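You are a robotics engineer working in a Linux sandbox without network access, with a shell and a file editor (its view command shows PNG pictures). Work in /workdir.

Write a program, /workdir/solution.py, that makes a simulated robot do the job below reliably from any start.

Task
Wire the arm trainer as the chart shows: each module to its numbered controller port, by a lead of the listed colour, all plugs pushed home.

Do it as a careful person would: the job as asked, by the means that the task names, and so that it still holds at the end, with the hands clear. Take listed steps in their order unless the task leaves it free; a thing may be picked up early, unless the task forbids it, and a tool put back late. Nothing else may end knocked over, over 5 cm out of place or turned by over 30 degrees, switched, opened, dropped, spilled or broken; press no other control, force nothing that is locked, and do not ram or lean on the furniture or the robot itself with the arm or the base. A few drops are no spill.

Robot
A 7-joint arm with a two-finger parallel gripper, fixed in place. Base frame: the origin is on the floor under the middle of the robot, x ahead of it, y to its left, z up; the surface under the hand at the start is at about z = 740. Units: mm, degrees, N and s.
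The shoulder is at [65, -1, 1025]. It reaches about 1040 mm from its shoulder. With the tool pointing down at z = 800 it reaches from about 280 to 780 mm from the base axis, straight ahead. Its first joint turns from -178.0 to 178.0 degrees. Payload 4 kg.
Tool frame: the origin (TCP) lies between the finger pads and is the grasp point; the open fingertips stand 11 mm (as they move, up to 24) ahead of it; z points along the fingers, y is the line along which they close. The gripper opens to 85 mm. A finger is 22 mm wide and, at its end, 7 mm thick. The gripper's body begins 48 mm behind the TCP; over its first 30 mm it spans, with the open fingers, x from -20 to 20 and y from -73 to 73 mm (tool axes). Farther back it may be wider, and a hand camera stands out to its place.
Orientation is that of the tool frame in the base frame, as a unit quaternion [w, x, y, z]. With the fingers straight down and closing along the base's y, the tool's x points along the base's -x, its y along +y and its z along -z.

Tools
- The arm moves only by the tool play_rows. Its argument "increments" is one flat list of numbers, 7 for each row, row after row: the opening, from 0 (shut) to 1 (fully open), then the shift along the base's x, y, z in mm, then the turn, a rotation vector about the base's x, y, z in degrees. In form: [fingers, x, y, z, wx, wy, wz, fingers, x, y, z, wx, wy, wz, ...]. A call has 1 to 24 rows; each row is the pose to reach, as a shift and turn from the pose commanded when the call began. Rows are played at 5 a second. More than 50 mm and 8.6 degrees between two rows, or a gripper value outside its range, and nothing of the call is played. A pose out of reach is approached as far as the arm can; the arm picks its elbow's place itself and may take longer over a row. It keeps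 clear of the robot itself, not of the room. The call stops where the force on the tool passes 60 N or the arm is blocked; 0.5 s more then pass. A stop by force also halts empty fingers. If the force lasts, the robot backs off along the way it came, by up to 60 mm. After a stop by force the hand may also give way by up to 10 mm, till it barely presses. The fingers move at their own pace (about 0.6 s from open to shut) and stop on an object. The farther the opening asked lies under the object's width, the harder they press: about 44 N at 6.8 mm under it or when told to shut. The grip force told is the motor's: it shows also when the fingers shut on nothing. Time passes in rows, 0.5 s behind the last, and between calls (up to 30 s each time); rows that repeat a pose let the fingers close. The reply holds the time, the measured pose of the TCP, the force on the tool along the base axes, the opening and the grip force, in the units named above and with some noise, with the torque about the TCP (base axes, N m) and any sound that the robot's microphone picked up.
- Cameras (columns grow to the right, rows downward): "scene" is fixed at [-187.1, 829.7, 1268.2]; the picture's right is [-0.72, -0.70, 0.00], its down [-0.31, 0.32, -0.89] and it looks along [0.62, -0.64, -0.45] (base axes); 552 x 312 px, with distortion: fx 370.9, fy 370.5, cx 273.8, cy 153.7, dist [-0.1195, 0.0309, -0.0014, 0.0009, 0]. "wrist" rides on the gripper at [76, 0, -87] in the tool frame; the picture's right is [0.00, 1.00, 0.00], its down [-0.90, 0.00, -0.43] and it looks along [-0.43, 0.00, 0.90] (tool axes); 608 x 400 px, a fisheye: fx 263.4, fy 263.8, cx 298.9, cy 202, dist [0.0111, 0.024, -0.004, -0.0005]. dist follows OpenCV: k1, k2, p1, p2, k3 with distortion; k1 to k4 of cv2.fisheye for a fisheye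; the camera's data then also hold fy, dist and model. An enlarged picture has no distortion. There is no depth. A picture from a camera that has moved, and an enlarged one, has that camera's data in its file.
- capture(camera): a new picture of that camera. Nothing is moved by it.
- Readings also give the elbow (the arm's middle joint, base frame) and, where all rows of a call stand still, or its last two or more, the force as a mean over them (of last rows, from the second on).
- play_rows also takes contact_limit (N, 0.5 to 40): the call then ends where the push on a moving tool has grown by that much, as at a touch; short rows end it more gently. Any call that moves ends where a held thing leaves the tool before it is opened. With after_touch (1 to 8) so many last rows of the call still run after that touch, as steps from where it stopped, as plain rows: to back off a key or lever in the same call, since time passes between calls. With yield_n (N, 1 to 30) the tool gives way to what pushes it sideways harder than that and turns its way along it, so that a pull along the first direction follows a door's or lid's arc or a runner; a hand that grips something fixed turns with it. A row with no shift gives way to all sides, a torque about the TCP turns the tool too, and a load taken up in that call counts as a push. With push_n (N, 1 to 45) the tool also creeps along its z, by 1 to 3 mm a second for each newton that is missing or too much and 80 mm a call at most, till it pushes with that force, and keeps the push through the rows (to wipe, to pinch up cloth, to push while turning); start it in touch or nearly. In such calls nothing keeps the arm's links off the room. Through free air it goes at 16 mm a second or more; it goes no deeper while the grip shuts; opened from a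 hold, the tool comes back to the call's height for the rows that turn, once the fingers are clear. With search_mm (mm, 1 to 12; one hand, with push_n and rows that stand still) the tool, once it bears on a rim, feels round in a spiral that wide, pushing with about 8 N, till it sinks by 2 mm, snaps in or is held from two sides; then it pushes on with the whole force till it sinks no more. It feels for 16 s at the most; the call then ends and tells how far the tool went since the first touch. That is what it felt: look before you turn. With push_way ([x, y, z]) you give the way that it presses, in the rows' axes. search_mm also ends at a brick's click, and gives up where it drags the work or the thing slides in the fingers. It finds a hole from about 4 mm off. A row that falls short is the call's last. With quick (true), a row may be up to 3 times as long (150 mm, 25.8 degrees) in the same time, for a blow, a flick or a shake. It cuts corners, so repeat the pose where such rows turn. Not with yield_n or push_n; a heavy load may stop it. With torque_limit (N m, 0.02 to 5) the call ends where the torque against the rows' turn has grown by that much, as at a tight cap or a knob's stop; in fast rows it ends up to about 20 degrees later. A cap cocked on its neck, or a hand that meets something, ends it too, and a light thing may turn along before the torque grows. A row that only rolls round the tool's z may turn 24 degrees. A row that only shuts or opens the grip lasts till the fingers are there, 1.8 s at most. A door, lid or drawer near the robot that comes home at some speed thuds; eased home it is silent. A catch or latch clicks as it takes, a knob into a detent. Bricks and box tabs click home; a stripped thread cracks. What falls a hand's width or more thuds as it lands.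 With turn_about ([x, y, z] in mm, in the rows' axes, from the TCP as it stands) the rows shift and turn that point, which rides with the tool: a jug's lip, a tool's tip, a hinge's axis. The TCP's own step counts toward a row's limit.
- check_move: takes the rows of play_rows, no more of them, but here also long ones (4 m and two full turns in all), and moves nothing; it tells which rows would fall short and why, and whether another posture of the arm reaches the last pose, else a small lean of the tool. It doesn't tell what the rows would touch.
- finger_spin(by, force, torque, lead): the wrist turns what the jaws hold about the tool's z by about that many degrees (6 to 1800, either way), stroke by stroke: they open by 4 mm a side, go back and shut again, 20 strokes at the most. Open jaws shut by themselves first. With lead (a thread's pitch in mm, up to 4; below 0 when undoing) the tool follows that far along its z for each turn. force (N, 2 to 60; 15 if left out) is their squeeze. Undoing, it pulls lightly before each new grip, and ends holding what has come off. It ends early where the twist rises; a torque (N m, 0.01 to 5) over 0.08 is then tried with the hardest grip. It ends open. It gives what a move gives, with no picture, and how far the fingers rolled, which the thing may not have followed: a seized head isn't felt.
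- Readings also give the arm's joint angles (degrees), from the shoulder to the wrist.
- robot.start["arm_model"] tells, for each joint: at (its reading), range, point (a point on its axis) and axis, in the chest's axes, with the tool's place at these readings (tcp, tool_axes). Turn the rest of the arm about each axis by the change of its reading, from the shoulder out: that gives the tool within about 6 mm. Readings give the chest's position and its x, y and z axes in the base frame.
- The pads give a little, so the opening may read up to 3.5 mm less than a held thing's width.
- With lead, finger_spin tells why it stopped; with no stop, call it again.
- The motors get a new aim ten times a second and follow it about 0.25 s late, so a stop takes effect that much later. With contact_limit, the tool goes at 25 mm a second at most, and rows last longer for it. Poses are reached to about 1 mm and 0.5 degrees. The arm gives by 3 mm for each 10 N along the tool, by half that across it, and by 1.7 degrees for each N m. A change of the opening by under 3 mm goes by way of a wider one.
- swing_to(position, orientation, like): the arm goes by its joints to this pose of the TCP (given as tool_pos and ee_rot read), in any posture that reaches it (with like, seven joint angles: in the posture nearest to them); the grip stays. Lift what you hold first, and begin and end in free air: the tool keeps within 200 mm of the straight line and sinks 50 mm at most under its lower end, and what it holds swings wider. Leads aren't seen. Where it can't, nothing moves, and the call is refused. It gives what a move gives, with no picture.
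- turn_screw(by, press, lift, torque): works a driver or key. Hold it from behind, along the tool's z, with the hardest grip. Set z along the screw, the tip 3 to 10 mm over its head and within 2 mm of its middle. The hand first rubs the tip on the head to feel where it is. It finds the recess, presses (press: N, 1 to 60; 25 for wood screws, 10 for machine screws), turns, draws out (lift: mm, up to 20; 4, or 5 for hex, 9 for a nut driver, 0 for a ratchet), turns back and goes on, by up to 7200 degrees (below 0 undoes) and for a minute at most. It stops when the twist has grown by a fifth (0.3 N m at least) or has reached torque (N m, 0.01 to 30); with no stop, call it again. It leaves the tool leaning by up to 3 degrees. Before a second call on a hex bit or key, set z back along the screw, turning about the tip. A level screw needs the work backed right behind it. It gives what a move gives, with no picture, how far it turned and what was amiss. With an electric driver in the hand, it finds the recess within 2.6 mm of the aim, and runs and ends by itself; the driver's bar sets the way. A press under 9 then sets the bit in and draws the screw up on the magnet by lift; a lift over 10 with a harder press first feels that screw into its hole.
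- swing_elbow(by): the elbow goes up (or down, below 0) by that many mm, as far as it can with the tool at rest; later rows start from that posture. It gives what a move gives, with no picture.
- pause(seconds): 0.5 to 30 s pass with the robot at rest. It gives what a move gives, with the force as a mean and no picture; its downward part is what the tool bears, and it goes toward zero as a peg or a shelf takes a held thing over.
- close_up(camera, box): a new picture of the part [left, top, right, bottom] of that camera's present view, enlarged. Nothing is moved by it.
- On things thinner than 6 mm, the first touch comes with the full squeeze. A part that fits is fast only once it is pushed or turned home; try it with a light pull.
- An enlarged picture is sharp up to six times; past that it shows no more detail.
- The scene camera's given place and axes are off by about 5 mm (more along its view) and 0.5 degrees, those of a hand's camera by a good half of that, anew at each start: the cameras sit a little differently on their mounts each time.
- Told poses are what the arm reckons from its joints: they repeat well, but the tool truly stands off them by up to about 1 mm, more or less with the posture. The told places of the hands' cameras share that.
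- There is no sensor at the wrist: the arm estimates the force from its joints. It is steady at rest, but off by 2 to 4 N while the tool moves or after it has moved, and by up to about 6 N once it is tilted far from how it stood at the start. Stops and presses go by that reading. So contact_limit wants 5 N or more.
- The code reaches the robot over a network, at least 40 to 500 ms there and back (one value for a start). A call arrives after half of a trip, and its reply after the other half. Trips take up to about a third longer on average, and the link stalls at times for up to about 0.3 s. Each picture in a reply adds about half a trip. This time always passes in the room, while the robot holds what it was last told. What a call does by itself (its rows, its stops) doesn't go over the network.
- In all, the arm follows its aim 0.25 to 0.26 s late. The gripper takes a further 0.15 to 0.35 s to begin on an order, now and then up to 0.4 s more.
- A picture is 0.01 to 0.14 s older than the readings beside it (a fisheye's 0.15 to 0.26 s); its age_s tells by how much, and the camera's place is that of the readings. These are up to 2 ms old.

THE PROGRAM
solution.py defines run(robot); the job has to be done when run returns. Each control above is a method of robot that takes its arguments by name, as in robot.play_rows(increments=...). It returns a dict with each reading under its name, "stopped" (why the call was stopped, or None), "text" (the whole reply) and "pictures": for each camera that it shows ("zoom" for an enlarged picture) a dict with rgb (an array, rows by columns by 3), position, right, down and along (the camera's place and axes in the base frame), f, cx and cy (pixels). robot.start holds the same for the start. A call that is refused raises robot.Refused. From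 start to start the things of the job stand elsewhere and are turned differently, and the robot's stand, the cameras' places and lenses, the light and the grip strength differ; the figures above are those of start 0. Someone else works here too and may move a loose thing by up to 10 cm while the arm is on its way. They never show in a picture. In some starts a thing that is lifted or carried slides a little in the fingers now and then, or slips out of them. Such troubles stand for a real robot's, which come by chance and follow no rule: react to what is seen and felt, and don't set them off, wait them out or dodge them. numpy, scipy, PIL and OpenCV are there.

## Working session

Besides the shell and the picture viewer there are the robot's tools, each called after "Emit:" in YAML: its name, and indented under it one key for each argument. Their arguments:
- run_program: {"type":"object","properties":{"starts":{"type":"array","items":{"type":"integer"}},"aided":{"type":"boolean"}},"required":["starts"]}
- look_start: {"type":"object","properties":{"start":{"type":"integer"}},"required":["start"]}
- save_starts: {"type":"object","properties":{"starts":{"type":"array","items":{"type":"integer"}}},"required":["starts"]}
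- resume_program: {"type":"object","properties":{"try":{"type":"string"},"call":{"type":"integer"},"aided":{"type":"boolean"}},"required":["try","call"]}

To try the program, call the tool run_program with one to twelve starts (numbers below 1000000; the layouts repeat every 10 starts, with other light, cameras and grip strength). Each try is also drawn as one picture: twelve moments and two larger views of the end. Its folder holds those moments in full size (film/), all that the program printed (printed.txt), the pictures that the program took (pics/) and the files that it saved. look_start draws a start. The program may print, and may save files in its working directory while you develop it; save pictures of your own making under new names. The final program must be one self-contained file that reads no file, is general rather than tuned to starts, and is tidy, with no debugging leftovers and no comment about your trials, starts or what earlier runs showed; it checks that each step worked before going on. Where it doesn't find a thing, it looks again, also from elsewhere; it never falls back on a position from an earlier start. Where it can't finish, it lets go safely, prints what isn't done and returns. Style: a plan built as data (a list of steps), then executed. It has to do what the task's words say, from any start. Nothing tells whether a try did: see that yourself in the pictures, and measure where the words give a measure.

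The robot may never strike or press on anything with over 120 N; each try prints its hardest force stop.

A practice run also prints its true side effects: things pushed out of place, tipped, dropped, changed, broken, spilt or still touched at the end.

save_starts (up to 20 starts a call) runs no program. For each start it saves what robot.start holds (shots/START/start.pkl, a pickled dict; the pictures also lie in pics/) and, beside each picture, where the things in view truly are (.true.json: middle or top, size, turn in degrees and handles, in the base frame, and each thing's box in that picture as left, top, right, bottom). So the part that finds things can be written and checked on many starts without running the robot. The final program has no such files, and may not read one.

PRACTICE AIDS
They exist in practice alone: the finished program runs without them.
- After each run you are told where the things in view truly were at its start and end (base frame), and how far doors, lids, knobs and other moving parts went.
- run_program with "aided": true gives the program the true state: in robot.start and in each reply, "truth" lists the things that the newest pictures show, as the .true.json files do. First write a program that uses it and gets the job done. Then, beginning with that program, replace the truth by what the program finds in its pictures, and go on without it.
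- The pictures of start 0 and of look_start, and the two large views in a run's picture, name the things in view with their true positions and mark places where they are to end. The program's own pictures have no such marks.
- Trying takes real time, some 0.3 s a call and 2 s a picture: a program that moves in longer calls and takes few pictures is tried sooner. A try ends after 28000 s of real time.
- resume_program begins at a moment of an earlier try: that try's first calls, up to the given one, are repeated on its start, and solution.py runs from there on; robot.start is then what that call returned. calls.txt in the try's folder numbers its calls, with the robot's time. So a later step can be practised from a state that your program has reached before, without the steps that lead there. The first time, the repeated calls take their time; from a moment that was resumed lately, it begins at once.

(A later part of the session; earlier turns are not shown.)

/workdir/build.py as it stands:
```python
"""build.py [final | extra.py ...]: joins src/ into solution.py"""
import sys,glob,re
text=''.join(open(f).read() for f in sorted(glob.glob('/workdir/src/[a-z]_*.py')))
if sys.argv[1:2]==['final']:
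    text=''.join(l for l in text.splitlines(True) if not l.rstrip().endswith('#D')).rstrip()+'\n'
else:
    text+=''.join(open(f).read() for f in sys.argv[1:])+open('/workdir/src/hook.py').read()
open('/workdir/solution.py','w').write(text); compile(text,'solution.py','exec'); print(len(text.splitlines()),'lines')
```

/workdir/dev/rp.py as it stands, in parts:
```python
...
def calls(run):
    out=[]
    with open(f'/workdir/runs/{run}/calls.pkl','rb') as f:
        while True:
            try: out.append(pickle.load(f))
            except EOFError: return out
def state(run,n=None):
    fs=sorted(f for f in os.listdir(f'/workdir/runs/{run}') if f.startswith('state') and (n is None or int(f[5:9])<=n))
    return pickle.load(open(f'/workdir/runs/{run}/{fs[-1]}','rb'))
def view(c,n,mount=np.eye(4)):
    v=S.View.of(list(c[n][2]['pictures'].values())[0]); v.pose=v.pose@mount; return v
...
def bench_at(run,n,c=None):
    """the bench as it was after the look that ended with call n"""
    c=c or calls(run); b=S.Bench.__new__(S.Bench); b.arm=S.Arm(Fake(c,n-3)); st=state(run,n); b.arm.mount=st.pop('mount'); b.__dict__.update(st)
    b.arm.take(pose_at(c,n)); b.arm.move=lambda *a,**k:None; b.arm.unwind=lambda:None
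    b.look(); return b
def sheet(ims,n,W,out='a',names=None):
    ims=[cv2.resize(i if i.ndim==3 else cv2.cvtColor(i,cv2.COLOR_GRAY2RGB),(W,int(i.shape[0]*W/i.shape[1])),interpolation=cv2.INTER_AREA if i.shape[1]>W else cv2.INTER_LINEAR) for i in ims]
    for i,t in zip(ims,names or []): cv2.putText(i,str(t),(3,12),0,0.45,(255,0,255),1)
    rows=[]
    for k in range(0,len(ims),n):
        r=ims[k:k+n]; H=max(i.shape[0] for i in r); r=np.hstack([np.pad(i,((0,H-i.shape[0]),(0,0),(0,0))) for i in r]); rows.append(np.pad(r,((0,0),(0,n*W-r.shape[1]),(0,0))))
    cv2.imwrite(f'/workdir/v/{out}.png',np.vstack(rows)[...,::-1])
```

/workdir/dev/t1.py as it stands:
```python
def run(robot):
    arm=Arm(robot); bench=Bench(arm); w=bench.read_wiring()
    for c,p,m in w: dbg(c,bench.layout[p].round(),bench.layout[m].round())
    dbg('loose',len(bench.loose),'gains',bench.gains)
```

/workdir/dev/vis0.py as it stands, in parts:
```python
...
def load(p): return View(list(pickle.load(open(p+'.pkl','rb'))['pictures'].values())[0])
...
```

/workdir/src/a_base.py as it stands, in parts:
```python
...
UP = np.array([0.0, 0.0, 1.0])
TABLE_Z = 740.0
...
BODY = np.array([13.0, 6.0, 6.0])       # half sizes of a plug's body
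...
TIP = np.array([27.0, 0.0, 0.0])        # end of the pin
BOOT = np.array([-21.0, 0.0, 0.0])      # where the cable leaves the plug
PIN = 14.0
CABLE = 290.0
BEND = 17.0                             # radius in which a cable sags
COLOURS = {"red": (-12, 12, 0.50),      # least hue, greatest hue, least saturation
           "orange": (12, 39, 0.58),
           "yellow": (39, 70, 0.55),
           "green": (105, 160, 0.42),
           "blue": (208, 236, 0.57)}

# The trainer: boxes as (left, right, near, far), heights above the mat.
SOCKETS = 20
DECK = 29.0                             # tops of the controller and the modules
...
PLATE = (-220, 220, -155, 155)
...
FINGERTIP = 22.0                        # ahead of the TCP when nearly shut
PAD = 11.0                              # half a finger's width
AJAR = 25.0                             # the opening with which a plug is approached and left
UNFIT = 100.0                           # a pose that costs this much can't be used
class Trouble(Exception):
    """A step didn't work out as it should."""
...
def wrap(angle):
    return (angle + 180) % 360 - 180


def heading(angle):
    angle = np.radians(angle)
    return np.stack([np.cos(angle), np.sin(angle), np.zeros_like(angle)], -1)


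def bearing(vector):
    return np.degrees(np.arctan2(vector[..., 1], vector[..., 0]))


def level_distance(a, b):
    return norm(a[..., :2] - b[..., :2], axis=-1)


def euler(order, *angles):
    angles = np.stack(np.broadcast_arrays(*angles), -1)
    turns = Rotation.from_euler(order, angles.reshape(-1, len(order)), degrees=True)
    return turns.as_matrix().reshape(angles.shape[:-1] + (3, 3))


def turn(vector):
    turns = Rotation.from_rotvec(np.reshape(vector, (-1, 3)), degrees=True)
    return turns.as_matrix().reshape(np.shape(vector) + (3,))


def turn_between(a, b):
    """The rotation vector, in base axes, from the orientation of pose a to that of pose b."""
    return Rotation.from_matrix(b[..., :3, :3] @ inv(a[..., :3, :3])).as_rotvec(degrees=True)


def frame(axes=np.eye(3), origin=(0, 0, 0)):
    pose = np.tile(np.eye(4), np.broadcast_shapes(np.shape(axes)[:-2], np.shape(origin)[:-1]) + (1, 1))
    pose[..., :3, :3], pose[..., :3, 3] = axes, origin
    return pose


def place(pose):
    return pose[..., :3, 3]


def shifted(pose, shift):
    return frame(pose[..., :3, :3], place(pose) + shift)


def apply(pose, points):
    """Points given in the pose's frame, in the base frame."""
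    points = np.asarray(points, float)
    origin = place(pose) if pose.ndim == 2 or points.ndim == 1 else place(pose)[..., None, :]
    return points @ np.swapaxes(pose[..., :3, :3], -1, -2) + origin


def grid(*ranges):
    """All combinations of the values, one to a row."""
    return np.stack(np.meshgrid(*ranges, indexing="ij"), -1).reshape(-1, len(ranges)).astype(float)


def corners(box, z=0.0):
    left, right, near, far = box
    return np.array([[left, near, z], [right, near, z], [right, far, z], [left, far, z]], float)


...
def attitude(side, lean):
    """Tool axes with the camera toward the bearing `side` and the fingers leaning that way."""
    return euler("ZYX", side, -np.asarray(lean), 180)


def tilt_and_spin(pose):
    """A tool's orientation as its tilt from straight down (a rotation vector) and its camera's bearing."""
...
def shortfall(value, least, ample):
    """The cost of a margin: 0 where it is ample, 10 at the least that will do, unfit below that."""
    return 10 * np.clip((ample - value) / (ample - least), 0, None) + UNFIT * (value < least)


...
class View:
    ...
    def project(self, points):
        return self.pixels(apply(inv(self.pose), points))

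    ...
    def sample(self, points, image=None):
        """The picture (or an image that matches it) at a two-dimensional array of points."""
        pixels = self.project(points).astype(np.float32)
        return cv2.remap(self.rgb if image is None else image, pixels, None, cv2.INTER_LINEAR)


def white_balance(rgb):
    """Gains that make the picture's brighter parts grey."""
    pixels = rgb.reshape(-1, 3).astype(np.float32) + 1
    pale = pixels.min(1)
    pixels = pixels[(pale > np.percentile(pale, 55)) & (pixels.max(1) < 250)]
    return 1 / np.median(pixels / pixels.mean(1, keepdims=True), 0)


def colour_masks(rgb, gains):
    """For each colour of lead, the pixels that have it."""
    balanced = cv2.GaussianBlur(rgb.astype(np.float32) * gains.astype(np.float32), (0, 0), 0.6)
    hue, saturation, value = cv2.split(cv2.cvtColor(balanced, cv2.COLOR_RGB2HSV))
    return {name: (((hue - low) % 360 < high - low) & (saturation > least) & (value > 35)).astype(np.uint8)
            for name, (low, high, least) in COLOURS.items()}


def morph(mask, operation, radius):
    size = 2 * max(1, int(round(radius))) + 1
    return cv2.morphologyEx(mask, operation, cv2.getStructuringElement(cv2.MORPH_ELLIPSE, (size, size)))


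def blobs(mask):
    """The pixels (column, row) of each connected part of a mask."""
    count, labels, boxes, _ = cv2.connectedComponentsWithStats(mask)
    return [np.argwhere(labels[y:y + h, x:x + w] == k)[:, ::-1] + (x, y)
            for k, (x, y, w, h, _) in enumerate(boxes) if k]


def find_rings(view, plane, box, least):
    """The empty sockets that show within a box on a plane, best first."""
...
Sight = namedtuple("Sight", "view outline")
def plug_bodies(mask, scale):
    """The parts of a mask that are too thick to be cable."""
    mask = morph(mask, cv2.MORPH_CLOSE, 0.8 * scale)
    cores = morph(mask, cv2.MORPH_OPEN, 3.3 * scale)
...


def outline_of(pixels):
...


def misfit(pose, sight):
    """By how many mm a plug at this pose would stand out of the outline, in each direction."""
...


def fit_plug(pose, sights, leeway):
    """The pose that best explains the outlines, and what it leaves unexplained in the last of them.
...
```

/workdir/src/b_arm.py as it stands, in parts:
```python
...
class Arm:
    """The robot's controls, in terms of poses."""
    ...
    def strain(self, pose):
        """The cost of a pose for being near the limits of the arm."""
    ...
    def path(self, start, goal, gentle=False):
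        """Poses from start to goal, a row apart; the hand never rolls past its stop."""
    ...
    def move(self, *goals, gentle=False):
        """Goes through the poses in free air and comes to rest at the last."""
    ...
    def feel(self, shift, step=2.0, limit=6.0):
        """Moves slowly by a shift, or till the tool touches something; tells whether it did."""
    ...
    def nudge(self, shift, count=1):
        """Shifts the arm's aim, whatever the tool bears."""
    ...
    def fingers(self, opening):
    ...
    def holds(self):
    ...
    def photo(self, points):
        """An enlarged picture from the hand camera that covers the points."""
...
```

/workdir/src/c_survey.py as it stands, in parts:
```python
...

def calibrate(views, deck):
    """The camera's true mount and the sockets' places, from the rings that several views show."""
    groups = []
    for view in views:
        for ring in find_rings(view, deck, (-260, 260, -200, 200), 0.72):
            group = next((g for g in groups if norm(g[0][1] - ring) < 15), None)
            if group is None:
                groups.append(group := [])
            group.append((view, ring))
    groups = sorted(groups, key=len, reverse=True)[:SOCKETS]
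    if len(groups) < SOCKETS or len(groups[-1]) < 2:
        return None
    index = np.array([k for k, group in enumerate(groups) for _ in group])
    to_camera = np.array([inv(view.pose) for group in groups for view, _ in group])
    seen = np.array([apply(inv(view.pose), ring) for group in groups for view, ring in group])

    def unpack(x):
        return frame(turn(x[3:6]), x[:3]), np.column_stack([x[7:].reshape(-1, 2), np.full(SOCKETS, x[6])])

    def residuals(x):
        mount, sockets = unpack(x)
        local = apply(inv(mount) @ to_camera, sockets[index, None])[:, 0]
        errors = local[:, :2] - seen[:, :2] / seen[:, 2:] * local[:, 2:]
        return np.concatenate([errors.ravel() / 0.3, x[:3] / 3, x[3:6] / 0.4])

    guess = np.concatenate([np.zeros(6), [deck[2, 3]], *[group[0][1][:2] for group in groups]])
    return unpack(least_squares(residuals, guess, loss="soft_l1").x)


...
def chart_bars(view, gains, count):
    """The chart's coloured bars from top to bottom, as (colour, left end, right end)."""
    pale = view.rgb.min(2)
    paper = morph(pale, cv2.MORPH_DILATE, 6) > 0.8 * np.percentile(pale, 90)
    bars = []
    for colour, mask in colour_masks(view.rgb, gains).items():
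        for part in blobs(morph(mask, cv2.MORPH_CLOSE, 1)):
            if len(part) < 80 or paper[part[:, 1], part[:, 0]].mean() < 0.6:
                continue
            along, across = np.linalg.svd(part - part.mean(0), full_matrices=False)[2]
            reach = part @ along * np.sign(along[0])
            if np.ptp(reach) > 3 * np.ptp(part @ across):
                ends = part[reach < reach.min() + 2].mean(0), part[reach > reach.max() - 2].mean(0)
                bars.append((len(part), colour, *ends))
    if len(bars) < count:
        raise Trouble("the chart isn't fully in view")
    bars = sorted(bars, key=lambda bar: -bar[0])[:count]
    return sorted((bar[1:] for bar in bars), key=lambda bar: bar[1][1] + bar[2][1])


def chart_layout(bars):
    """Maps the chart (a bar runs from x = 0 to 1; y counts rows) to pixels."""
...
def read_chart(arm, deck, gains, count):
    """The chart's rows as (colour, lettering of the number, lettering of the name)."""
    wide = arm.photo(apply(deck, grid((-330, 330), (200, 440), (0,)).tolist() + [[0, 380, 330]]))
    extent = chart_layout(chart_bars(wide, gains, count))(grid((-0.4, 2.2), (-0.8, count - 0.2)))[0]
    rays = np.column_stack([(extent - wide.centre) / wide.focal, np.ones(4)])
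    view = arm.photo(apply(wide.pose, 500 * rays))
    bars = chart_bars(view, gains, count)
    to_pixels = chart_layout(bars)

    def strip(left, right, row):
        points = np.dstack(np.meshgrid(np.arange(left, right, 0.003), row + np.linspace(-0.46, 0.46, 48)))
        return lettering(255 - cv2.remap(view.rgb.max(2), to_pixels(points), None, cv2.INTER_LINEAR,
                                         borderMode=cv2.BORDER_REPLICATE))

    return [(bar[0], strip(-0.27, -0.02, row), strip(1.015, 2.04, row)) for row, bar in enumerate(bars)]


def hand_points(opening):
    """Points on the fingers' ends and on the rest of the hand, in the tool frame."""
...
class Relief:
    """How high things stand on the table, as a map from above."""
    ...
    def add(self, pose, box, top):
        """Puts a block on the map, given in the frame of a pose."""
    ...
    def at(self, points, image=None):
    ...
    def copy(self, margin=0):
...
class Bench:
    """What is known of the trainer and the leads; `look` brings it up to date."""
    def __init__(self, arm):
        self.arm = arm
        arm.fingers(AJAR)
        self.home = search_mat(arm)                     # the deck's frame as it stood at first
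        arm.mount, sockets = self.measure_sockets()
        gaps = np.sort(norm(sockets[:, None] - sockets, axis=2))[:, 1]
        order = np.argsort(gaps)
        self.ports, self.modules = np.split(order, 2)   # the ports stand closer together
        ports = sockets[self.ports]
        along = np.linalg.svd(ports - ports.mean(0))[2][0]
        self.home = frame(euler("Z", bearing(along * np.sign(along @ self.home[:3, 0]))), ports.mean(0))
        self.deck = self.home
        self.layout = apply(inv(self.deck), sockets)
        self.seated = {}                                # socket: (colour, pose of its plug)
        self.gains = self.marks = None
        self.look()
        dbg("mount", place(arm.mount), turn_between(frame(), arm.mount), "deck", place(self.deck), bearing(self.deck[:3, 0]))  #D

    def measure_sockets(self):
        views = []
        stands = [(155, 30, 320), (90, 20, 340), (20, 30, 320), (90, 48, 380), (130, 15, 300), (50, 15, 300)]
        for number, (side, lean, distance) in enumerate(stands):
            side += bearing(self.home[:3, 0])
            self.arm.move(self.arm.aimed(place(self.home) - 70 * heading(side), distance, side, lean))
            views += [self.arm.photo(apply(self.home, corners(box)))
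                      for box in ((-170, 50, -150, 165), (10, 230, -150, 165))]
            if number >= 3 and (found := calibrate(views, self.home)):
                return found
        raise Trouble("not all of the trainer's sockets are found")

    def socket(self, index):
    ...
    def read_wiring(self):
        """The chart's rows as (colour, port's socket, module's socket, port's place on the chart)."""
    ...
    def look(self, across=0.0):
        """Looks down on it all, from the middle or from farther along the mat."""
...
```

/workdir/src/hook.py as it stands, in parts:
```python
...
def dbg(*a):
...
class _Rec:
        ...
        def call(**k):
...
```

View /workdir/v/a.png

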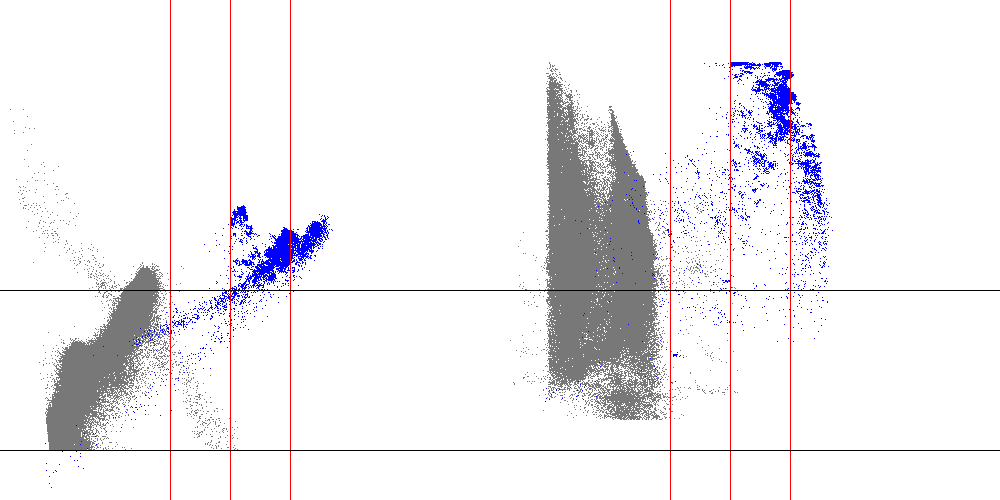

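```bash
cd /workdir; python - <<'E'
p='src/a_base.py'; s=open(p).read()
a=s.index('COLOURS = {'); b=s.index('\n# The trainer:')
s=s[:a]+'''COLOURS = {"red": (-12, 12, 0, 2, 0.34),        # range of hue; strong and weak channel; least contrast
           "orange": (12, 39, 0, 2, 0.39),
           "yellow": (39, 70, 0, 2, 0.33),
           "green": (105, 160, 1, 2, 0.20),
           "blue": (205, 236, 2, 1, 0.22)}
'''+s[b:]
a=s.index('    hue, saturation, value = cv2.split'); b=s.index('\n\ndef morph')
s=s[:a]+'''    hue, _, value = cv2.split(cv2.cvtColor(balanced, cv2.COLOR_RGB2HSV))
    return {name: (((hue - low) % 360 < high - low)
                   & (balanced[..., strong] - balanced[..., weak] > least * (value + 25))).astype(np.uint8)
            for name, (low, high, strong, weak, least) in COLOURS.items()}
'''+s[b:]
open(p,'w').write(s)
p='src/c_survey.py'; s=open(p).read()
a=s.index('    pale = view.rgb.min(2)\n    paper'); b=s.index('    if len(bars) < count:')
s=s[:a]+'''    balanced = cv2.GaussianBlur(view.rgb * white_balance(view.rgb), (0, 0), 0.7)
    pale, bright = balanced.min(2), balanced.max(2)
    paper = morph(pale, cv2.MORPH_DILATE, 6) > 0.7 * np.percentile(pale, 90)
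    masks = colour_masks(view.rgb, gains)
    bars = []
    for part in blobs(((bright - pale > 0.3 * (bright + 25)) & paper).astype(np.uint8)):
        shares = {colour: mask[part[:, 1], part[:, 0]].mean() for colour, mask in masks.items()}
        if len(part) < 80 or max(shares.values()) < 0.4:
            continue
        along, across = np.linalg.svd(part - part.mean(0), full_matrices=False)[2]
        reach = part @ along * np.sign(along[0])
        if 3 < np.ptp(reach) / (np.ptp(part @ across) + 1) < 14:
            ends = part[reach < reach.min() + 2].mean(0), part[reach > reach.max() - 2].mean(0)
            bars.append((len(part), max(shares, key=shares.get), *ends))
'''+s[b:]
s=s.replace('''(200, 440), (0,)).tolist() + [[0, 380, 330]]))''','''(200, 440), (0,)).tolist() + [[0, 400, 260]]))''')
s=s.replace('''def calibrate(views, deck):
    """The camera's true mount and the sockets' places, from the rings that several views show."""''','''def calibrate(views, deck, doubt):
    """The camera's true mount and the sockets' places, from the rings that several views show.

    doubt is how far the deck's height may be off.
    """''')
s=s.replace('''x[3:6] / 0.4])''','''x[3:6] / 0.4, [(x[6] - deck[2, 3]) / doubt]])''')
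s=s.replace('''    return unpack(least_squares(residuals, guess, loss="soft_l1").x)''','''    return unpack(least_squares(residuals, guess, loss="soft_l1").x)''')
a=s.index('        arm.mount, sockets = self.measure_sockets()'); b=s.index('        self.seated = {}')
s=s[:a]+'''        views = self.view_sockets()
        self.settle(*calibrate(views, self.home, 20))
        self.touch_deck()
        self.settle(*calibrate(views, self.home, 0.05))
'''+s[b:]
s=s.replace("    def measure_sockets(self):\n","    def view_sockets(self):\n        \"\"\"Pictures of the trainer from several sides, enough to show all its sockets.\"\"\"\n")
s=s.replace('''            if number >= 3 and (found := calibrate(views, self.home)):
                return found
        raise Trouble("not all of the trainer's sockets are found")
''','''            if number >= 3 and calibrate(views, self.home, 20):
                return views
        raise Trouble("not all of the trainer's sockets are found")

    def settle(self, mount, sockets):
        """Takes over a calibration, and lays the deck's frame in the middle of the ports."""
        self.arm.mount = mount
        gaps = np.sort(norm(sockets[:, None] - sockets, axis=2))[:, 1]
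        self.ports, self.modules = np.split(np.argsort(gaps), 2)        # the ports stand closer together
        ports = sockets[self.ports]
        along = np.linalg.svd(ports - ports.mean(0))[2][0]
        self.deck = self.home = frame(euler("Z", bearing(along * np.sign(along @ self.home[:3, 0]))), ports.mean(0))
        self.layout = apply(inv(self.deck), sockets)
        dbg("mount", place(mount), turn_between(frame(), mount), "deck", place(self.deck), bearing(self.deck[:3, 0]))  #D

    def touch_deck(self):
        """Feels the deck's height with the fingertips, between the rows of ports."""
        above = frame(attitude(bearing(self.home[:3, 0]) + 165, 0), place(self.home) + (FINGERTIP + 10) * UP)
        self.arm.move(shifted(above, 60 * UP), above)
        if self.arm.feel(-20 * UP, step=1.5):
            felt = place(self.arm.pose)[2] - FINGERTIP - self.home[2, 3]
            dbg("felt", felt, place(self.arm.pose))  #D
            if abs(felt) < 5:
                self.home = shifted(self.home, felt * UP)
        self.arm.move(shifted(above, 60 * UP))
''')
s=s.replace('''        self.look()
        dbg("mount", place(arm.mount), turn_between(frame(), arm.mount), "deck", place(self.deck), bearing(self.deck[:3, 0]))  #D
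''','')
open(p,'w').write(s)
E
python build.py dev/t1.py; cat > /tmp/t.py <<'E'
import sys; sys.path.insert(0,'/workdir/dev')
from rp import *
S.dbg=lambda *a:None
for r,n in (('008_start10',24),('008_start15',24),('008_start13',23),('008_start17',23)):
    c=calls(r); st=state(r); bars=S.chart_bars(view(c,n),st['gains'],10); S.chart_layout(bars); print([b[0] for b in bars])
    L=[]; S.dbg2=lambda *a: L.append(a); b=bench_at(r,n-2,c)
    print(len(b.loose),[(a[1][0],round(a[4],1),round(float(a[6]),1)) for a in L])
sheet([pickle.load(open(f'/workdir/shots/{s}/start.pkl','rb'))['pictures']['scene']['rgb'] for s in range(20)],5,300)
E
python /tmp/t.py | sed 's/np.float64//g'
```

```text
877 lines
['orange', 'green', 'orange', 'yellow', 'yellow', 'red', 'blue', 'green', 'blue', 'red']
20 [('r', (0.4), 1.3), ('r', (0.5), 1.3), ('r', (0.4), 1.2), ('r', (0.4), 1.2), ('o', (0.3), 1.3), ('o', (0.3), 1.2), ('o', (0.4), 1.2), ('o', (0.4), 1.3), ('y', (0.3), 1.2), ('y', (0.3), 1.1), ('y', (0.2), 1.3), ('y', (0.3), 1.4), ('g', (0.3), 1.3), ('g', (0.4), 1.2), ('g', (0.9), 1.4), ('g', (0.6), 1.4), ('g', (2.5), -0.2), ('b', (0.3), 1.0), ('b', (0.3), 1.0), ('b', (0.3), 1.1), ('b', (0.5), 1.1)]
['orange', 'green', 'orange', 'yellow', 'yellow', 'red', 'blue', 'green', 'blue', 'red']
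20 [('r', (0.6), 1.0), ('r', (0.6), 1.1), ('r', (0.4), 1.3), ('r', (0.4), 1.4), ('o', (0.3), 1.3), ('o', (0.3), 1.2), ('o', (0.4), 1.1), ('o', (0.3), 1.1), ('y', (0.3), 1.4), ('y', (0.3), 1.3), ('y', (0.3), 1.2), ('y', (0.3), 1.2), ('g', (0.4), 1.2), ('g', (0.4), 1.3), ('g', (0.6), 1.2), ('g', (0.6), 1.2), ('g', (2.4), -0.1), ('b', (0.2), 1.3), ('b', (0.3), 1.1), ('b', (0.4), 1.2), ('b', (0.4), 1.3)]
['orange', 'green', 'orange', 'yellow', 'yellow', 'red', 'blue', 'green', 'blue', 'red']
20 [('r', (0.6), 1.1), ('r', (0.7), 0.9), ('r', (0.4), 1.4), ('r', (0.4), 1.5), ('o', (0.3), 1.3), ('o', (0.3), 1.2), ('o', (0.4), 1.0), ('o', (0.4), 1.1), ('y', (0.4), 1.3), ('y', (0.4), 1.3), ('y', (0.5), 1.2), ('y', (0.4), 1.2), ('g', (0.5), 1.3), ('g', (0.5), 1.3), ('g', (0.8), 1.2), ('g', (0.8), 1.1), ('g', (2.5), -0.2), ('b', (0.2), 1.4), ('b', (0.3), 1.3), ('b', (0.6), 1.3), ('b', (0.7), 1.4)]
['orange', 'green', 'orange', 'yellow', 'yellow', 'red', 'blue', 'green', 'blue', 'red']
20 [('r', (0.5), 1.1), ('r', (0.5), 0.9), ('r', (0.4), 1.4), ('r', (0.4), 1.4), ('o', (0.2), 1.3), ('o', (0.3), 1.1), ('o', (0.3), 1.2), ('o', (0.4), 1.0), ('y', (0.3), 1.4), ('y', (0.3), 1.3), ('y', (0.2), 1.1), ('y', (0.3), 1.2), ('g', (0.4), 1.3), ('g', (0.5), 1.3), ('g', (0.7), 1.0), ('g', (0.9), 1.2), ('g', (2.5), -0.2), ('b', (0.3), 1.3), ('b', (0.3), 1.2), ('b', (0.4), 1.2), ('b', (0.4), 1.4)]
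```

View /workdir/v/a.png

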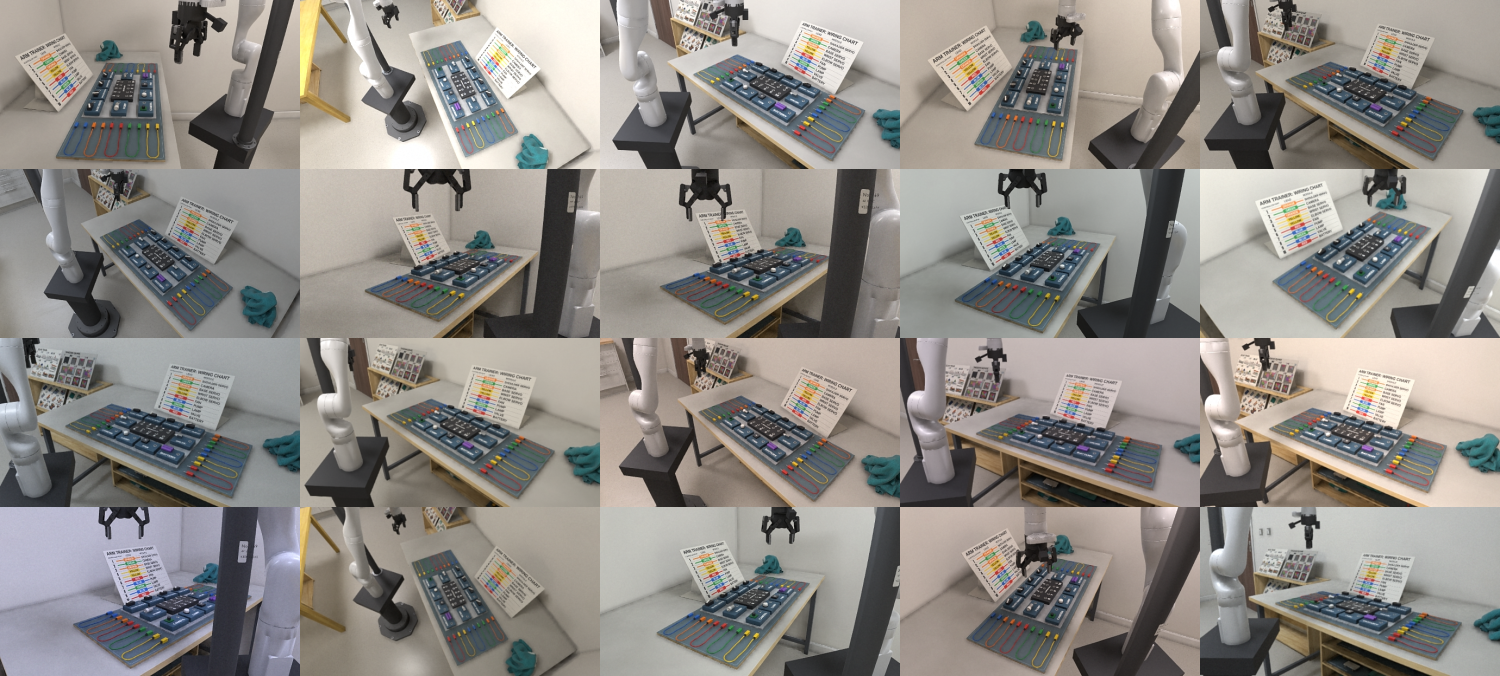

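```bash
cd /workdir/src; cat > d_work.py <<'E'
# ---------------------------------------------------------------------------- the work

Grasps = namedtuple("Grasps", "tool opening cost upright")


def possible_grasps():
    """The tool's poses in the frame of a lying plug.

    Only those from behind at a low slant let the plug be stood upright; the others serve to move it.
    """
    side, lean, skew = np.vstack([grid((0,), (60, 55, 50, 45), (0, -12, 12, -24, 24)),
                                  grid((0, 180), (-25, -12, 0, 12, 25, 35), (0, -12, 12, -24, 24))]).T
    upright = lean >= 45
    axes = attitude(side + skew, lean)
    back = np.where(upright, 5.0, 0.0)          # the pads bear on the rear half of the body
    ahead = np.where(upright, 12 - PAD * np.cos(np.radians(lean)), 0)
    tips = (heading(side + skew) * ahead[:, None] - np.outer(back, [1, 0, 0])
            + np.outer(PAD * abs(np.sin(np.radians(lean))) + 1 - BODY[2], UP))
    cost = np.where(upright, (lean - 56) ** 2 / 20, 45 + abs(lean) / 10) + skew ** 2 / 70
    return Grasps(frame(axes, tips - FINGERTIP * axes[..., 2]), AJAR + 0.35 * abs(skew), cost, upright)


GRASPS = possible_grasps()


def peek_pose(tool):
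    """Where the hand stands, a little back from a grasp, to have a close look at the plug."""
    tilt, spin = tilt_and_spin(tool)
    axes = turn(tilt * 40 / np.maximum(norm(tilt, axis=-1, keepdims=True), 40)) @ attitude(spin, 0)
    return frame(axes, apply(tool, FINGERTIP * UP) - (FINGERTIP + 70) * axes[..., 2] + 10 * UP)


def standing(hole, side):
    """A plug with its tip at the hole and the face that lay on top toward the bearing `side`."""
    return frame(euler("ZY", side, 90), hole + TIP[0] * UP)


class Wirer:
    """Carries out the steps of a plan."""

    def __init__(self, arm, bench):
        self.arm, self.bench = arm, bench
        self.colour = self.grip = self.rest = None      # of the held plug; grip is its pose in the tool
        self.last_seen = None                           # where the lead's loose end is expected

    # ------------------------------------------------------------------------ room to move

    def map_obstacles(self, without=()):
        relief = self.bench.solid.copy()
        for plug in self.bench.loose:
            if not any(plug is other for other in without):
                relief.add(plug.pose, (-BODY[0], BODY[0], -BODY[1], BODY[1]), BODY[2])
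        self.fine, self.coarse = relief.copy(), relief.copy(margin=10)

    def clearance(self, tool, opening):
        """How high the fingers' ends, and the rest of the hand, stay over what is under them."""
        pads, rest = (apply(tool, points) for points in hand_points(opening))
        return (pads[..., 2] - self.fine.at(pads)).min(-1), (rest[..., 2] - self.coarse.at(rest)).min(-1)

    def crowding(self, tool, opening=AJAR):
        pads, rest = self.clearance(tool, opening)
        return shortfall(pads, -1.5, 0.5) + shortfall(rest, 2, 16)

    def travel(self, goal, rise):
        """Goes up, over and down to a pose, high enough to clear everything."""
        for height in range(rise, rise + 200, 20):
            over = shifted(goal, height * UP)
            up = shifted(self.arm.pose, max(0, over[2, 3] - self.arm.pose[2, 3]) * UP)
            pads, rest = self.clearance(self.arm.path(up, over), AJAR)
            if pads.min() > 35 and rest.min() > 22:
                break
        self.arm.move(up, over, goal)

    def grasp_costs(self, pose):
        tools = pose @ GRASPS.tool
        crowding = [self.crowding(tool, opening) for tool, opening in zip(tools, GRASPS.opening)]
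        peeks = peek_pose(tools)
        return (GRASPS.cost + self.arm.strain(tools) + np.array(crowding)
                + 0.3 * (self.arm.strain(peeks) + self.crowding(peeks)))

    def free_room(self, lead):
        """For each cell of the map, how far the ground round it is level and bare but for this lead."""
        bench = self.bench
        clutter = np.zeros(bench.top.rgb.shape[:2], np.uint8)
        for colour, mask in bench.masks.items():
            own = [plug.strand for plug in lead if plug.colour == colour]
            clutter |= morph(mask, cv2.MORPH_OPEN, 1) & ~np.isin(bench.strands[colour], own)
        heights = self.fine.heights
        cells = self.fine.corner + Relief.STEP * np.dstack(np.indices(heights.shape)[::-1])
        points = np.dstack([cells, heights])
        bare = ((bench.top.sample(points, morph(clutter, cv2.MORPH_DILATE, 2)) == 0)
                & (morph(heights, cv2.MORPH_GRADIENT, 1) == 0)
                & (heights == bench.ground.heights) & (heights > TABLE_Z))
        self.room = Relief.STEP * cv2.distanceTransform(bare.astype(np.uint8), cv2.DIST_L2, 5)
        self.level_points = points[::6, ::6][self.room[::6, ::6] > 8]

    def find_spot(self, near, leash, by_hand=False, to_grasp=True, avoid=None):
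        """The best place and heading for a plug whose cable must reach `near`, and its cost.

        by_hand: the held plug is put there, else the hanging one; to_grasp: it is to be picked up there.
        """
        points = self.level_points[level_distance(self.level_points, near) < leash + 60]
        spots = frame(euler("Z", np.arange(0, 360, 15)), points[:, None] + BODY[2] * UP).reshape(-1, 4, 4)
        room = self.fine.at(apply(spots, np.outer((-24, -8, 8, 20), [1, 0, 0])), self.room).min(-1)
        bend = apply(spots, 2.5 * BOOT)
        route = 32 + level_distance(bend, near)
        slant = abs(wrap(bearing(bend - near) - bearing(spots[:, :3, 0])))
        cost = (shortfall(room, 6, 24 if by_hand else 38) * 3 + shortfall(-route, -leash, 45 - leash)
                + (not by_hand) * slant ** 2 / 1500)
        if avoid is not None:
            cost += shortfall(level_distance(place(spots), avoid), 50, 100)
        keep = np.argsort(cost)[:4000]
        spots, cost = spots[keep], cost[keep]
        if by_hand:
            tools = spots @ inv(self.grip)
            cost += self.arm.strain(tools) + self.crowding(tools)
        if to_grasp:
            straight = np.flatnonzero(GRASPS.upright & (GRASPS.opening == AJAR))[1::2]
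            tools = spots[:, None] @ GRASPS.tool[straight]
            cost += (self.arm.strain(tools) + self.crowding(tools) + GRASPS.cost[straight]).min(1)
        if not len(spots):
            raise Trouble("there is no room to lay a plug")
        return cost.min(), spots[cost.argmin()]

    # ------------------------------------------------------------------------ handling a plug

    def sight(self, view, colour, pose):
        """The outline of the plug that shows at about this pose."""
        mask = colour_masks(view.rgb, self.bench.gains)[colour]
        scale, expected = view.scale(place(pose)), view.project(place(pose))
        bodies = [body for body in plug_bodies(mask, scale) if norm(body.mean(0) - expected) < 22 * scale]
        if not bodies:
            raise Trouble(f"the {colour} plug isn't where it was")
        return Sight(view, outline_of(min(bodies, key=lambda body: norm(body.mean(0) - expected))))

    def look_closely(self, plug):
        """A lying plug's pose, from the view of it all and a close one."""
        view = self.arm.photo(place(plug.pose) + grid((-30, 30), (-30, 30), (0,)))
        sights = [plug.sight, self.sight(view, plug.colour, plug.pose)]
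        flat, flat_errors = fit_plug(plug.pose, sights, (5, 5, 0, 0, 0, 15))
        free, free_errors = fit_plug(flat, sights, (5, 5, 6, 20, 20, 15))
        dbg("close", "flat", apply(inv(plug.pose), place(flat)), turn_between(plug.pose, flat)[2], abs(flat_errors).mean(), "free", apply(inv(flat), place(free)), turn_between(frame(), inv(flat) @ free), abs(free_errors).mean())  #D
        if abs(flat_errors).mean() < abs(free_errors).mean() + 0.35:
            return flat
        if abs(free_errors).mean() > 1.5:
            raise Trouble(f"the {plug.colour} plug isn't made out")
        return frame(euler("ZY", bearing(free[:3, 0]), -np.degrees(np.arcsin(free[2, 0]))), place(free))

    def pick(self, plug):
        """Grips a plug and lifts it a little; tells whether it can be stood upright in this grip."""
        arm = self.arm
        self.map_obstacles(without=[plug])
        choice = self.grasp_costs(plug.pose).argmin()
        arm.asked = GRASPS.opening[choice]
        self.travel(peek_pose(plug.pose @ GRASPS.tool[choice]), 40)
        pose = self.look_closely(plug)
        costs = self.grasp_costs(pose)
        costs[choice] -= 3
        if costs.min() >= UNFIT + 45:
            raise Trouble(f"the fingers can't get at the {plug.colour} plug")
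        changed, choice = costs.argmin() != choice, costs.argmin()
        tool = pose @ GRASPS.tool[choice]
        dbg("pick", plug.colour, apply(inv(self.bench.deck), place(pose)), "head", wrap(bearing(pose[:3, 0]) - bearing(self.bench.deck[:3, 0])), "grasp", choice, costs[choice], arm.strain(tool), self.clearance(tool, GRASPS.opening[choice]))  #D
        arm.asked = GRASPS.opening[choice]
        if changed:
            self.travel(shifted(tool, 16 * UP), 40)
        else:
            arm.move(shifted(tool, 35 * UP), shifted(tool, 16 * UP))
        arm.feel(place(tool) - place(arm.pose), step=4)
        if arm.pose[2, 3] - tool[2, 3] > 5:
            raise Trouble("the fingers landed on something")
        arm.fingers(0)
        if abs(arm.reply["opening"] - 2 * BODY[1]) > 1.5:
            raise Trouble("the fingers didn't close on the plug alone")
        grip = inv(arm.pose) @ pose
        pin, middle = grip[:3, 0] * [1, 0, 1], place(grip) * [1, 0, 1]      # the pads have squared it
        pin, side = pin / norm(pin), np.sign(grip[1, 1]) * np.array([0, 1.0, 0])
        self.colour, self.grip = plug.colour, frame(np.column_stack([pin, side, np.cross(pin, side)]), middle)
        if GRASPS.upright[choice]:
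            sight = self.sight(self.photo_of_held(), self.colour, arm.pose @ self.grip)
            held, self.rest = fit_plug(arm.pose @ self.grip, [sight], (3, 1, 0, 0, 0, 0))
            dbg("held", apply(inv(arm.pose @ self.grip), place(held)), abs(self.rest).mean(), "tip", apply(inv(arm.pose) @ held, TIP))  #D
            self.grip = inv(arm.pose) @ held
        arm.move(shifted(arm.pose, 60 * UP))
        return GRASPS.upright[choice]

    def photo_of_held(self):
        """A picture of the held plug and of what lies just ahead of its pin."""
        return self.arm.photo(apply(self.arm.pose @ self.grip, grid((-22, 62), (-26, 26), (-12, 12))))

    def check_grip(self, view):
        """Follows the held plug if it has slid in the fingers."""
        pose = self.arm.pose @ self.grip
        sight = self.sight(view, self.colour, pose)
        sight = Sight(view, sight.outline + self.rest * view.scale(place(pose)))
        change = abs(misfit(pose, sight))
        held, errors = fit_plug(pose, [sight], (6, 0.3, 4, 0, 12, 0))
        dbg("grip change", change.mean(), change.max(), "fit", apply(inv(pose), place(held)), turn_between(frame(), inv(pose) @ held)[1], abs(errors).mean())  #D
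        if change.mean() > abs(errors).mean() + 0.3:
            dbg("SLID")  #D
            self.grip = inv(self.arm.pose) @ held

    def hanging(self, tip, side, lean):
        """The tool's pose at which the lead's free plug hangs with its tip at this point."""
        axes = attitude(side, lean)
        out = -axes @ self.grip[:3, 0]
        rise = np.arcsin(out[..., 2:])
        drop = CABLE + TIP[0] - BOOT[0] - BEND * (rise + np.pi / 2 - np.cos(rise))
        offset = axes @ apply(self.grip, BOOT) + BEND * (1 + np.sin(rise)) * heading(bearing(out)) - drop * UP
        return frame(axes, tip - offset)

    def hang_over(self, tips):
        """Poses with one attitude that hang the free plug at each of these points in turn."""
        side, lean = grid(np.arange(0, 360, 10), (0, 15, 30, 45, 60)).T
        poses = np.array([self.hanging(tip, side, lean) for tip in tips])
        cost = self.arm.strain(poses).max(0) + norm(turn_between(self.arm.pose, poses[0]), axis=-1) / 15
        return poses[:, cost.argmin()]

    def lay(self, mate, spot):
        """Lifts the lead till its other plug hangs free, and lays that one down at the spot."""
        ahead, high = spot[:3, 0], self.bench.deck[2, 3] + 75
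        tip = apply(spot, TIP) - BODY[2] * UP
        above = tip + 20 * (ahead + UP)
        dbg("lay at", apply(inv(self.bench.deck), place(spot)), "head", wrap(bearing(spot[:3, 0]) - bearing(self.bench.deck[:3, 0])))  #D
        self.arm.move(*self.hang_over([[*place(mate)[:2], high]]), gentle=True)
        for pose in self.hang_over([[*above[:2], high], above, tip - 70 * (ahead + UP)]):
            self.arm.move(pose, gentle=True)
            dbg_truth(self)  #D
        self.last_seen = place(spot)

    def put_down(self, spot):
        """Puts the held plug down at the spot."""
        tool = spot @ inv(self.grip)
        dbg("put at", apply(inv(self.bench.deck), place(spot)), "head", wrap(bearing(spot[:3, 0]) - bearing(self.bench.deck[:3, 0])))  #D
        self.travel(shifted(tool, 14 * UP), 50)
        self.arm.feel(-13 * UP, step=4)
        self.arm.fingers(AJAR)
        self.arm.move(shifted(self.arm.pose, 110 * UP))
        self.last_seen = place(spot)

    def best_side(self, socket, other_end):
        """The bearing from which the hand best brings the plug to a socket; the cable leaves on the far side."""
        hole, sides = self.bench.socket(socket), np.arange(0, 360, 10)
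        seated = standing(hole - PIN * UP, sides) @ inv(self.grip)
        cost = (np.maximum(self.arm.strain(seated), self.arm.strain(shifted(seated, 80 * UP)))
                + self.crowding(seated) + wrap(sides - bearing(hole - other_end)) ** 2 / 900)
        dbg("side", sides[cost.argmin()], "want", bearing(hole - other_end), cost.min())  #D
        return sides[cost.argmin()] if cost.min() < UNFIT + 36 else None

    def depth(self, hole):
        return hole[2] - apply(self.arm.pose @ self.grip, TIP)[2]

    def insert(self, socket, side):
        """Pushes the held plug home into a socket and lets it go."""
        arm, bench = self.arm, self.bench
        hole = bench.socket(socket)

        def over(point, height):
            return standing(point + height * UP, side) @ inv(self.grip)

        self.travel(over(hole, 12), 50)
        for offset in (0, 3, -3, 6, -6):
            view = self.photo_of_held()
            self.check_grip(view)
            rings = find_rings(view, frame(origin=hole), (-18, 18, -18, 18), 0.6)
            dbg("ring", socket, bench.layout[socket].round(), [(euler("Z", side).T @ (r - hole)).round(2).tolist() for r in rings])  #D
            aim = (rings[0] if rings else hole) + offset * heading(side)
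            arm.move(over(aim, 3))
            arm.feel(-18 * UP, step=1.5)
            dbg("depth", self.depth(hole), "off", euler("Z", side).T @ (apply(arm.pose @ self.grip, TIP) - aim))  #D
            if self.depth(hole) > 4 and self.push_home(hole):
                dbg("home", euler("Z", side).T @ (apply(arm.pose @ self.grip, TIP) - aim))  #D
                bench.seated[socket] = self.colour
                arm.fingers(AJAR)
                back = shifted(arm.pose, -45 * arm.pose[:3, 2])
                arm.move(back, shifted(back, 70 * UP))
                return
            arm.feel((self.depth(hole) + 3) * UP, step=4, limit=25)
            arm.move(over(hole, 12))
        raise Trouble("the plug doesn't go in")

    def push_home(self, hole):
        """Pushes the entered plug on till it snaps in; the arm is left bearing nothing."""
        start, snapped = self.depth(hole), False
        sent = 0.0
        for target in (PIN + 7, PIN + 12):
            if not snapped:
                snapped = "snap" in self.arm.nudge((start + sent - target) * UP, 4)["text"]
                sent = target - start
        dbg("push", snapped, self.depth(hole), self.arm.reply["force"])  #D
        self.arm.nudge((start + sent - self.depth(hole)) * UP, 2)
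        return snapped

    # ------------------------------------------------------------------------ one lead

    def loose_ends(self, step, anchor):
        """The plugs of this step's lead that still lie about."""
        bench = self.bench
        plugs = [plug for plug in bench.loose if plug.colour == step.colour]
        if not plugs:
            raise Trouble(f"no {step.colour} plug is to be seen")

        def doubt(plug):
            paired = sum(other.strand == plug.strand for other in plugs) == 2
            distance = level_distance(place(plug.pose), self.last_seen)
            return distance + 150 * (paired != (anchor is None))

        first = min(plugs, key=doubt)
        if anchor is not None:
            if level_distance(place(first.pose), bench.socket(anchor)) > CABLE + 20:
                raise Trouble(f"the {step.colour} lead's loose plug isn't to be seen")
            return [first]
        others = [plug for plug in plugs if plug is not first
                  and level_distance(place(plug.pose), place(first.pose)) < CABLE + 40]
        others.sort(key=lambda plug: (plug.strand != first.strand, norm(place(plug.pose) - place(first.pose))))
        return [first] + others[:1]

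    def advance(self, step):
        """Does the next thing for a lead: seats one of its plugs, or lays it where that can be done."""
        bench = self.bench
        empty = [socket for socket in step.sockets if socket not in bench.seated]
        anchor = next((socket for socket in step.sockets if socket in bench.seated), None)
        lead = self.loose_ends(step, anchor)
        costs = []
        for plug in lead:
            self.map_obstacles(without=[plug])
            costs.append(self.grasp_costs(plug.pose).min())
        lead = [lead[k] for k in np.argsort(costs)]
        self.last_seen = place(lead[0].pose)
        upright = self.pick(lead[0])
        self.map_obstacles(without=lead)
        self.free_room(lead)
        if anchor is not None:
            side = self.best_side(empty[0], bench.socket(anchor)) if upright else None
            if side is None:
                self.put_down(self.find_spot(bench.socket(anchor), 240, by_hand=True)[1])
            else:
                self.insert(empty[0], side)
            return
        if upright:
            options = [(*self.find_spot(bench.socket(socket), 225), socket) for socket in empty]
            dbg("spots", [(round(o[0], 1), bench.layout[o[2]].round().tolist()) for o in options])  #D
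            _, spot, socket = min(options, key=lambda option: option[0])
            side = self.best_side(socket, place(spot))
            if side is not None:
                self.lay(lead[-1].pose, spot)
                self.insert(socket, side)
                return
        _, spot = self.find_spot(place(bench.deck), 450, by_hand=True)
        self.lay(lead[-1].pose, self.find_spot(place(spot), 235, to_grasp=False, avoid=place(spot))[1])
        self.put_down(spot)

    def let_go(self):
        """Frees the hand after trouble: what it holds is put down nearby."""
        arm = self.arm
        if self.grip is not None and arm.holds():
            arm.move(shifted(arm.pose, 20 * UP))
            self.put_down(self.find_spot(place(arm.pose), 200, by_hand=True)[1])
        else:
            arm.fingers(AJAR)
            arm.move(shifted(arm.pose, max(0, self.bench.deck[2, 3] + 130 - arm.pose[2, 3]) * UP))

    def connect(self, step):
        """Works at a step till both of its plugs are seen to sit."""
        self.last_seen = step.lead
        setbacks = 0
        for _ in range(10):
            if all(socket in self.bench.seated for socket in step.sockets):
                return
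            try:
                self.grip = None
                self.advance(step)
                self.bench.look()
            except Trouble as trouble:
                dbg("TROUBLE", trouble)  #D
                setbacks += 1
                self.let_go()
                self.bench.look((0, 0, -130, 130)[setbacks % 4])


# ---------------------------------------------------------------------------- the plan

Step = namedtuple("Step", "title colour sockets lead")


def make_plan(bench, wiring):
    """One step for each row of the chart, with a lead for it, in an order that keeps sockets clear."""
    leads = {}
    for plug in bench.loose:
        leads.setdefault((plug.colour, plug.strand), []).append(place(plug.pose))
    leads = [(colour, np.mean(places, 0)) for (colour, _), places in leads.items()]
    steps = [Step(f"row {row + 1} of the chart ({colour} lead)", colour, (module, port), bench.socket(module))
             for row, (colour, port, module) in enumerate(wiring)]
    effort = np.array([[norm(middle - step.lead) ** 2 + 1e7 * (colour != step.colour) for colour, middle in leads]
                       for step in steps])
    for row, lead in zip(*linear_sum_assignment(effort)):
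        steps[row] = steps[row]._replace(lead=leads[lead][1])

    # A lead hinders a later one by lying over its sockets, or by taking up the controller's top,
    # where the spare plug of a connection far from the mat has to be laid.
    ends = bench.layout[[step.sockets for step in steps]]
    runs = np.linspace(ends[:, 0], ends[:, 1], 30, axis=1)
    gaps = norm(runs[:, None, :, None] - ends[None, :, None], axis=-1).min((2, 3))
    inner = np.clip((PLATE[1] - abs(ends[..., 0]).max(1) - 100) / 100, 0, 1)
    hindrance = np.exp(-(gaps / 25) ** 2) + inner

    @lru_cache(None)
    def order(left):
        return min(((hindrance[k, list(left - {k})].sum() + order(left - {k})[0], (k,) + order(left - {k})[1])
                    for k in left), default=(0, ()))

    return [steps[k] for k in order(frozenset(range(len(steps))))[1]]


def run(robot):
    arm = Arm(robot)
    try:
        bench = Bench(arm)
        plan = make_plan(bench, bench.read_wiring())
    except Trouble as trouble:
        print(f"Not done: nothing is wired, since {trouble}.")
        return
    wirer = Wirer(arm, bench)
    for step in plan:
        dbg("STEP", step.title, bench.layout[list(step.sockets)].round(), apply(inv(bench.deck), step.lead).round())  #D
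        wirer.connect(step)
    for step in plan:
        if not all(socket in bench.seated for socket in step.sockets):
            print(f"Not done: {step.title}.")
E
cat >> hook.py <<'E'
def dbg_truth(w):
    if "truth" not in w.arm.robot.start: return
    r = w.arm.call("capture", camera="scene")
    for t in r["truth"]:
        if t.get("name", "") == w.colour + " plug":
            dbg("   truth", apply(inv(w.bench.deck), t["middle"]).round(), "tcp", apply(inv(w.bench.deck), place(w.arm.pose)).round())
E
cd ..; python build.py; ls shots/0 shots/0/pics; head -c 500 shots/0/pics/*scene.true.json; cat > /tmp/t.py <<'E'
import sys,time; sys.path.insert(0,'/workdir/dev')
from rp import *
S.dbg=lambda *a:None; S.dbg2=S.dbg
for r,n in (('008_start10',22),('008_start15',22),('008_start13',21),('008_start17',21)):
    c=calls(r); b=bench_at(r,n,c); w=S.Wirer(b.arm,b); D=inv(b.deck)
    print(r,S.apply(D,b.arm.shoulder).round())
    out=[]
    for p in sorted(b.loose,key=lambda p:tuple((S.apply(D,S.place(p.pose))/[100,5,100]).round())):
        w.map_obstacles([p]); t=time.time(); k=w.grasp_costs(p.pose); out.append(f"{k.argmin()}:{k.min():.0f}")
    print(*out,round(time.time()-t,2))
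    w.map_obstacles(); t=time.time(); w.free_room([]); print(round(time.time()-t,2),len(w.level_points))
    for m in b.modules:
        if abs(b.layout[m][0]+25)<5:
            t=time.time(); k,sp=w.find_spot(b.socket(m),225); print(b.layout[m].round(),round(k,1),S.apply(D,S.place(sp)).round(),S.bearing((D@sp)[:3,0]).round(),round(time.time()-t,2))
im=b.top.rgb.copy()
for box,z,base in [(S.MAT,-29,[b.deck]),(S.PLATE,-21,[b.deck]),(S.CONTROLLER,0,[b.deck])]+[(bx,z,[b.deck@S.frame(origin=b.layout[m]) for m in b.modules]) for bx,z in ((S.MODULE,0),(S.MODULE_PART,20))]:
    for T in base: cv2.polylines(im,[b.top.project(S.apply(T,S.corners(box,z))).round().astype(np.int32)],True,(255,0,255),1)
sheet([im[130:-110,230:-230]],1,1300)
E
python /tmp/t.py
```

```text
1308 lines
shots/0:
pics
start.pkl

shots/0/pics:
000_scene.json
000_scene.png
000_scene.true.json
000_wrist.json
000_wrist.png
000_wrist.true.json
{"time_s": 0.0, "things": [{"name": "orange lead", "centre": [334.0, 578.0, 753.0], "corners": [[281.0, 612.0, 752.0], [370.0, 513.0, 756.0], [398.0, 539.0, 756.0], [302.0, 632.0, 752.0]], "top_z": 756.0, "box": [153, 237, 190, 290]}, {"name": "orange plug", "centre": [386.0, 497.0, 756.0], "size": [12.0, 12.0, 48.0], "yaw": -40.0, "tilt": 90, "foot_top_z": [750.0, 762.0], "box": [186, 225, 194, 239]}, {"name": "orange plug", "centre": [413.0, 523.0, 756.0], "size": [12.0, 12.0, 48.0], "yaw": -5008_start10 [-140. -527.  246.]
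7:8 7:5 15:7 10:2 5:0 5:1 10:2 7:3 25:46 4:27 18:21 60:45 60:45 25:46 70:48 36:93 70:48 25:55 70:56 77:205 0.03
0.03 828
[ -25. -107.    0.] 5.2 [26.  4.  6.] 16.0 0.05
[-25. 123.   0.] 3.9 [34. -5.  6.] -14.0 0.06
008_start15 [-205. -472.  243.]
12:13 7:10 10:6 5:3 5:1 10:2 5:0 5:0 5:0 14:14 60:45 60:45 60:45 65:46 60:45 25:46 25:46 67:48 70:48 72:203 0.03
0.04 844
[ -25. -107.   -0.] 5.5 [34. 11.  6.] 0.0 0.05
[-25. 123.  -0.] 3.8 [34. -6.  6.] -15.0 0.05
008_start13 [-250. -515.  246.]
10:8 5:5 5:3 5:1 5:0 5:0 10:2 5:0 10:4 4:24 60:45 65:46 65:46 65:46 65:46 70:48 70:48 72:172 75:168 79:302 0.03
0.04 838
[ -25. -106.    0.] 5.5 [34. -6.  6.] -0.0 0.05
[-25. 122.   0.] 3.8 [34. -6.  6.] -15.0 0.05
008_start17 [-260. -525.  246.]
5:7 10:5 5:3 5:1 6:3 5:0 5:0 5:0 10:6 12:141 60:45 60:45 65:46 65:46 65:47 75:55 70:52 77:51 77:188 79:307 0.03
0.04 836
[ -25. -107.    0.] 5.5 [34. -6.  6.] -0.0 0.06
[-25. 123.   0.] 3.8 [34. -6.  6.] -15.0 0.06
```

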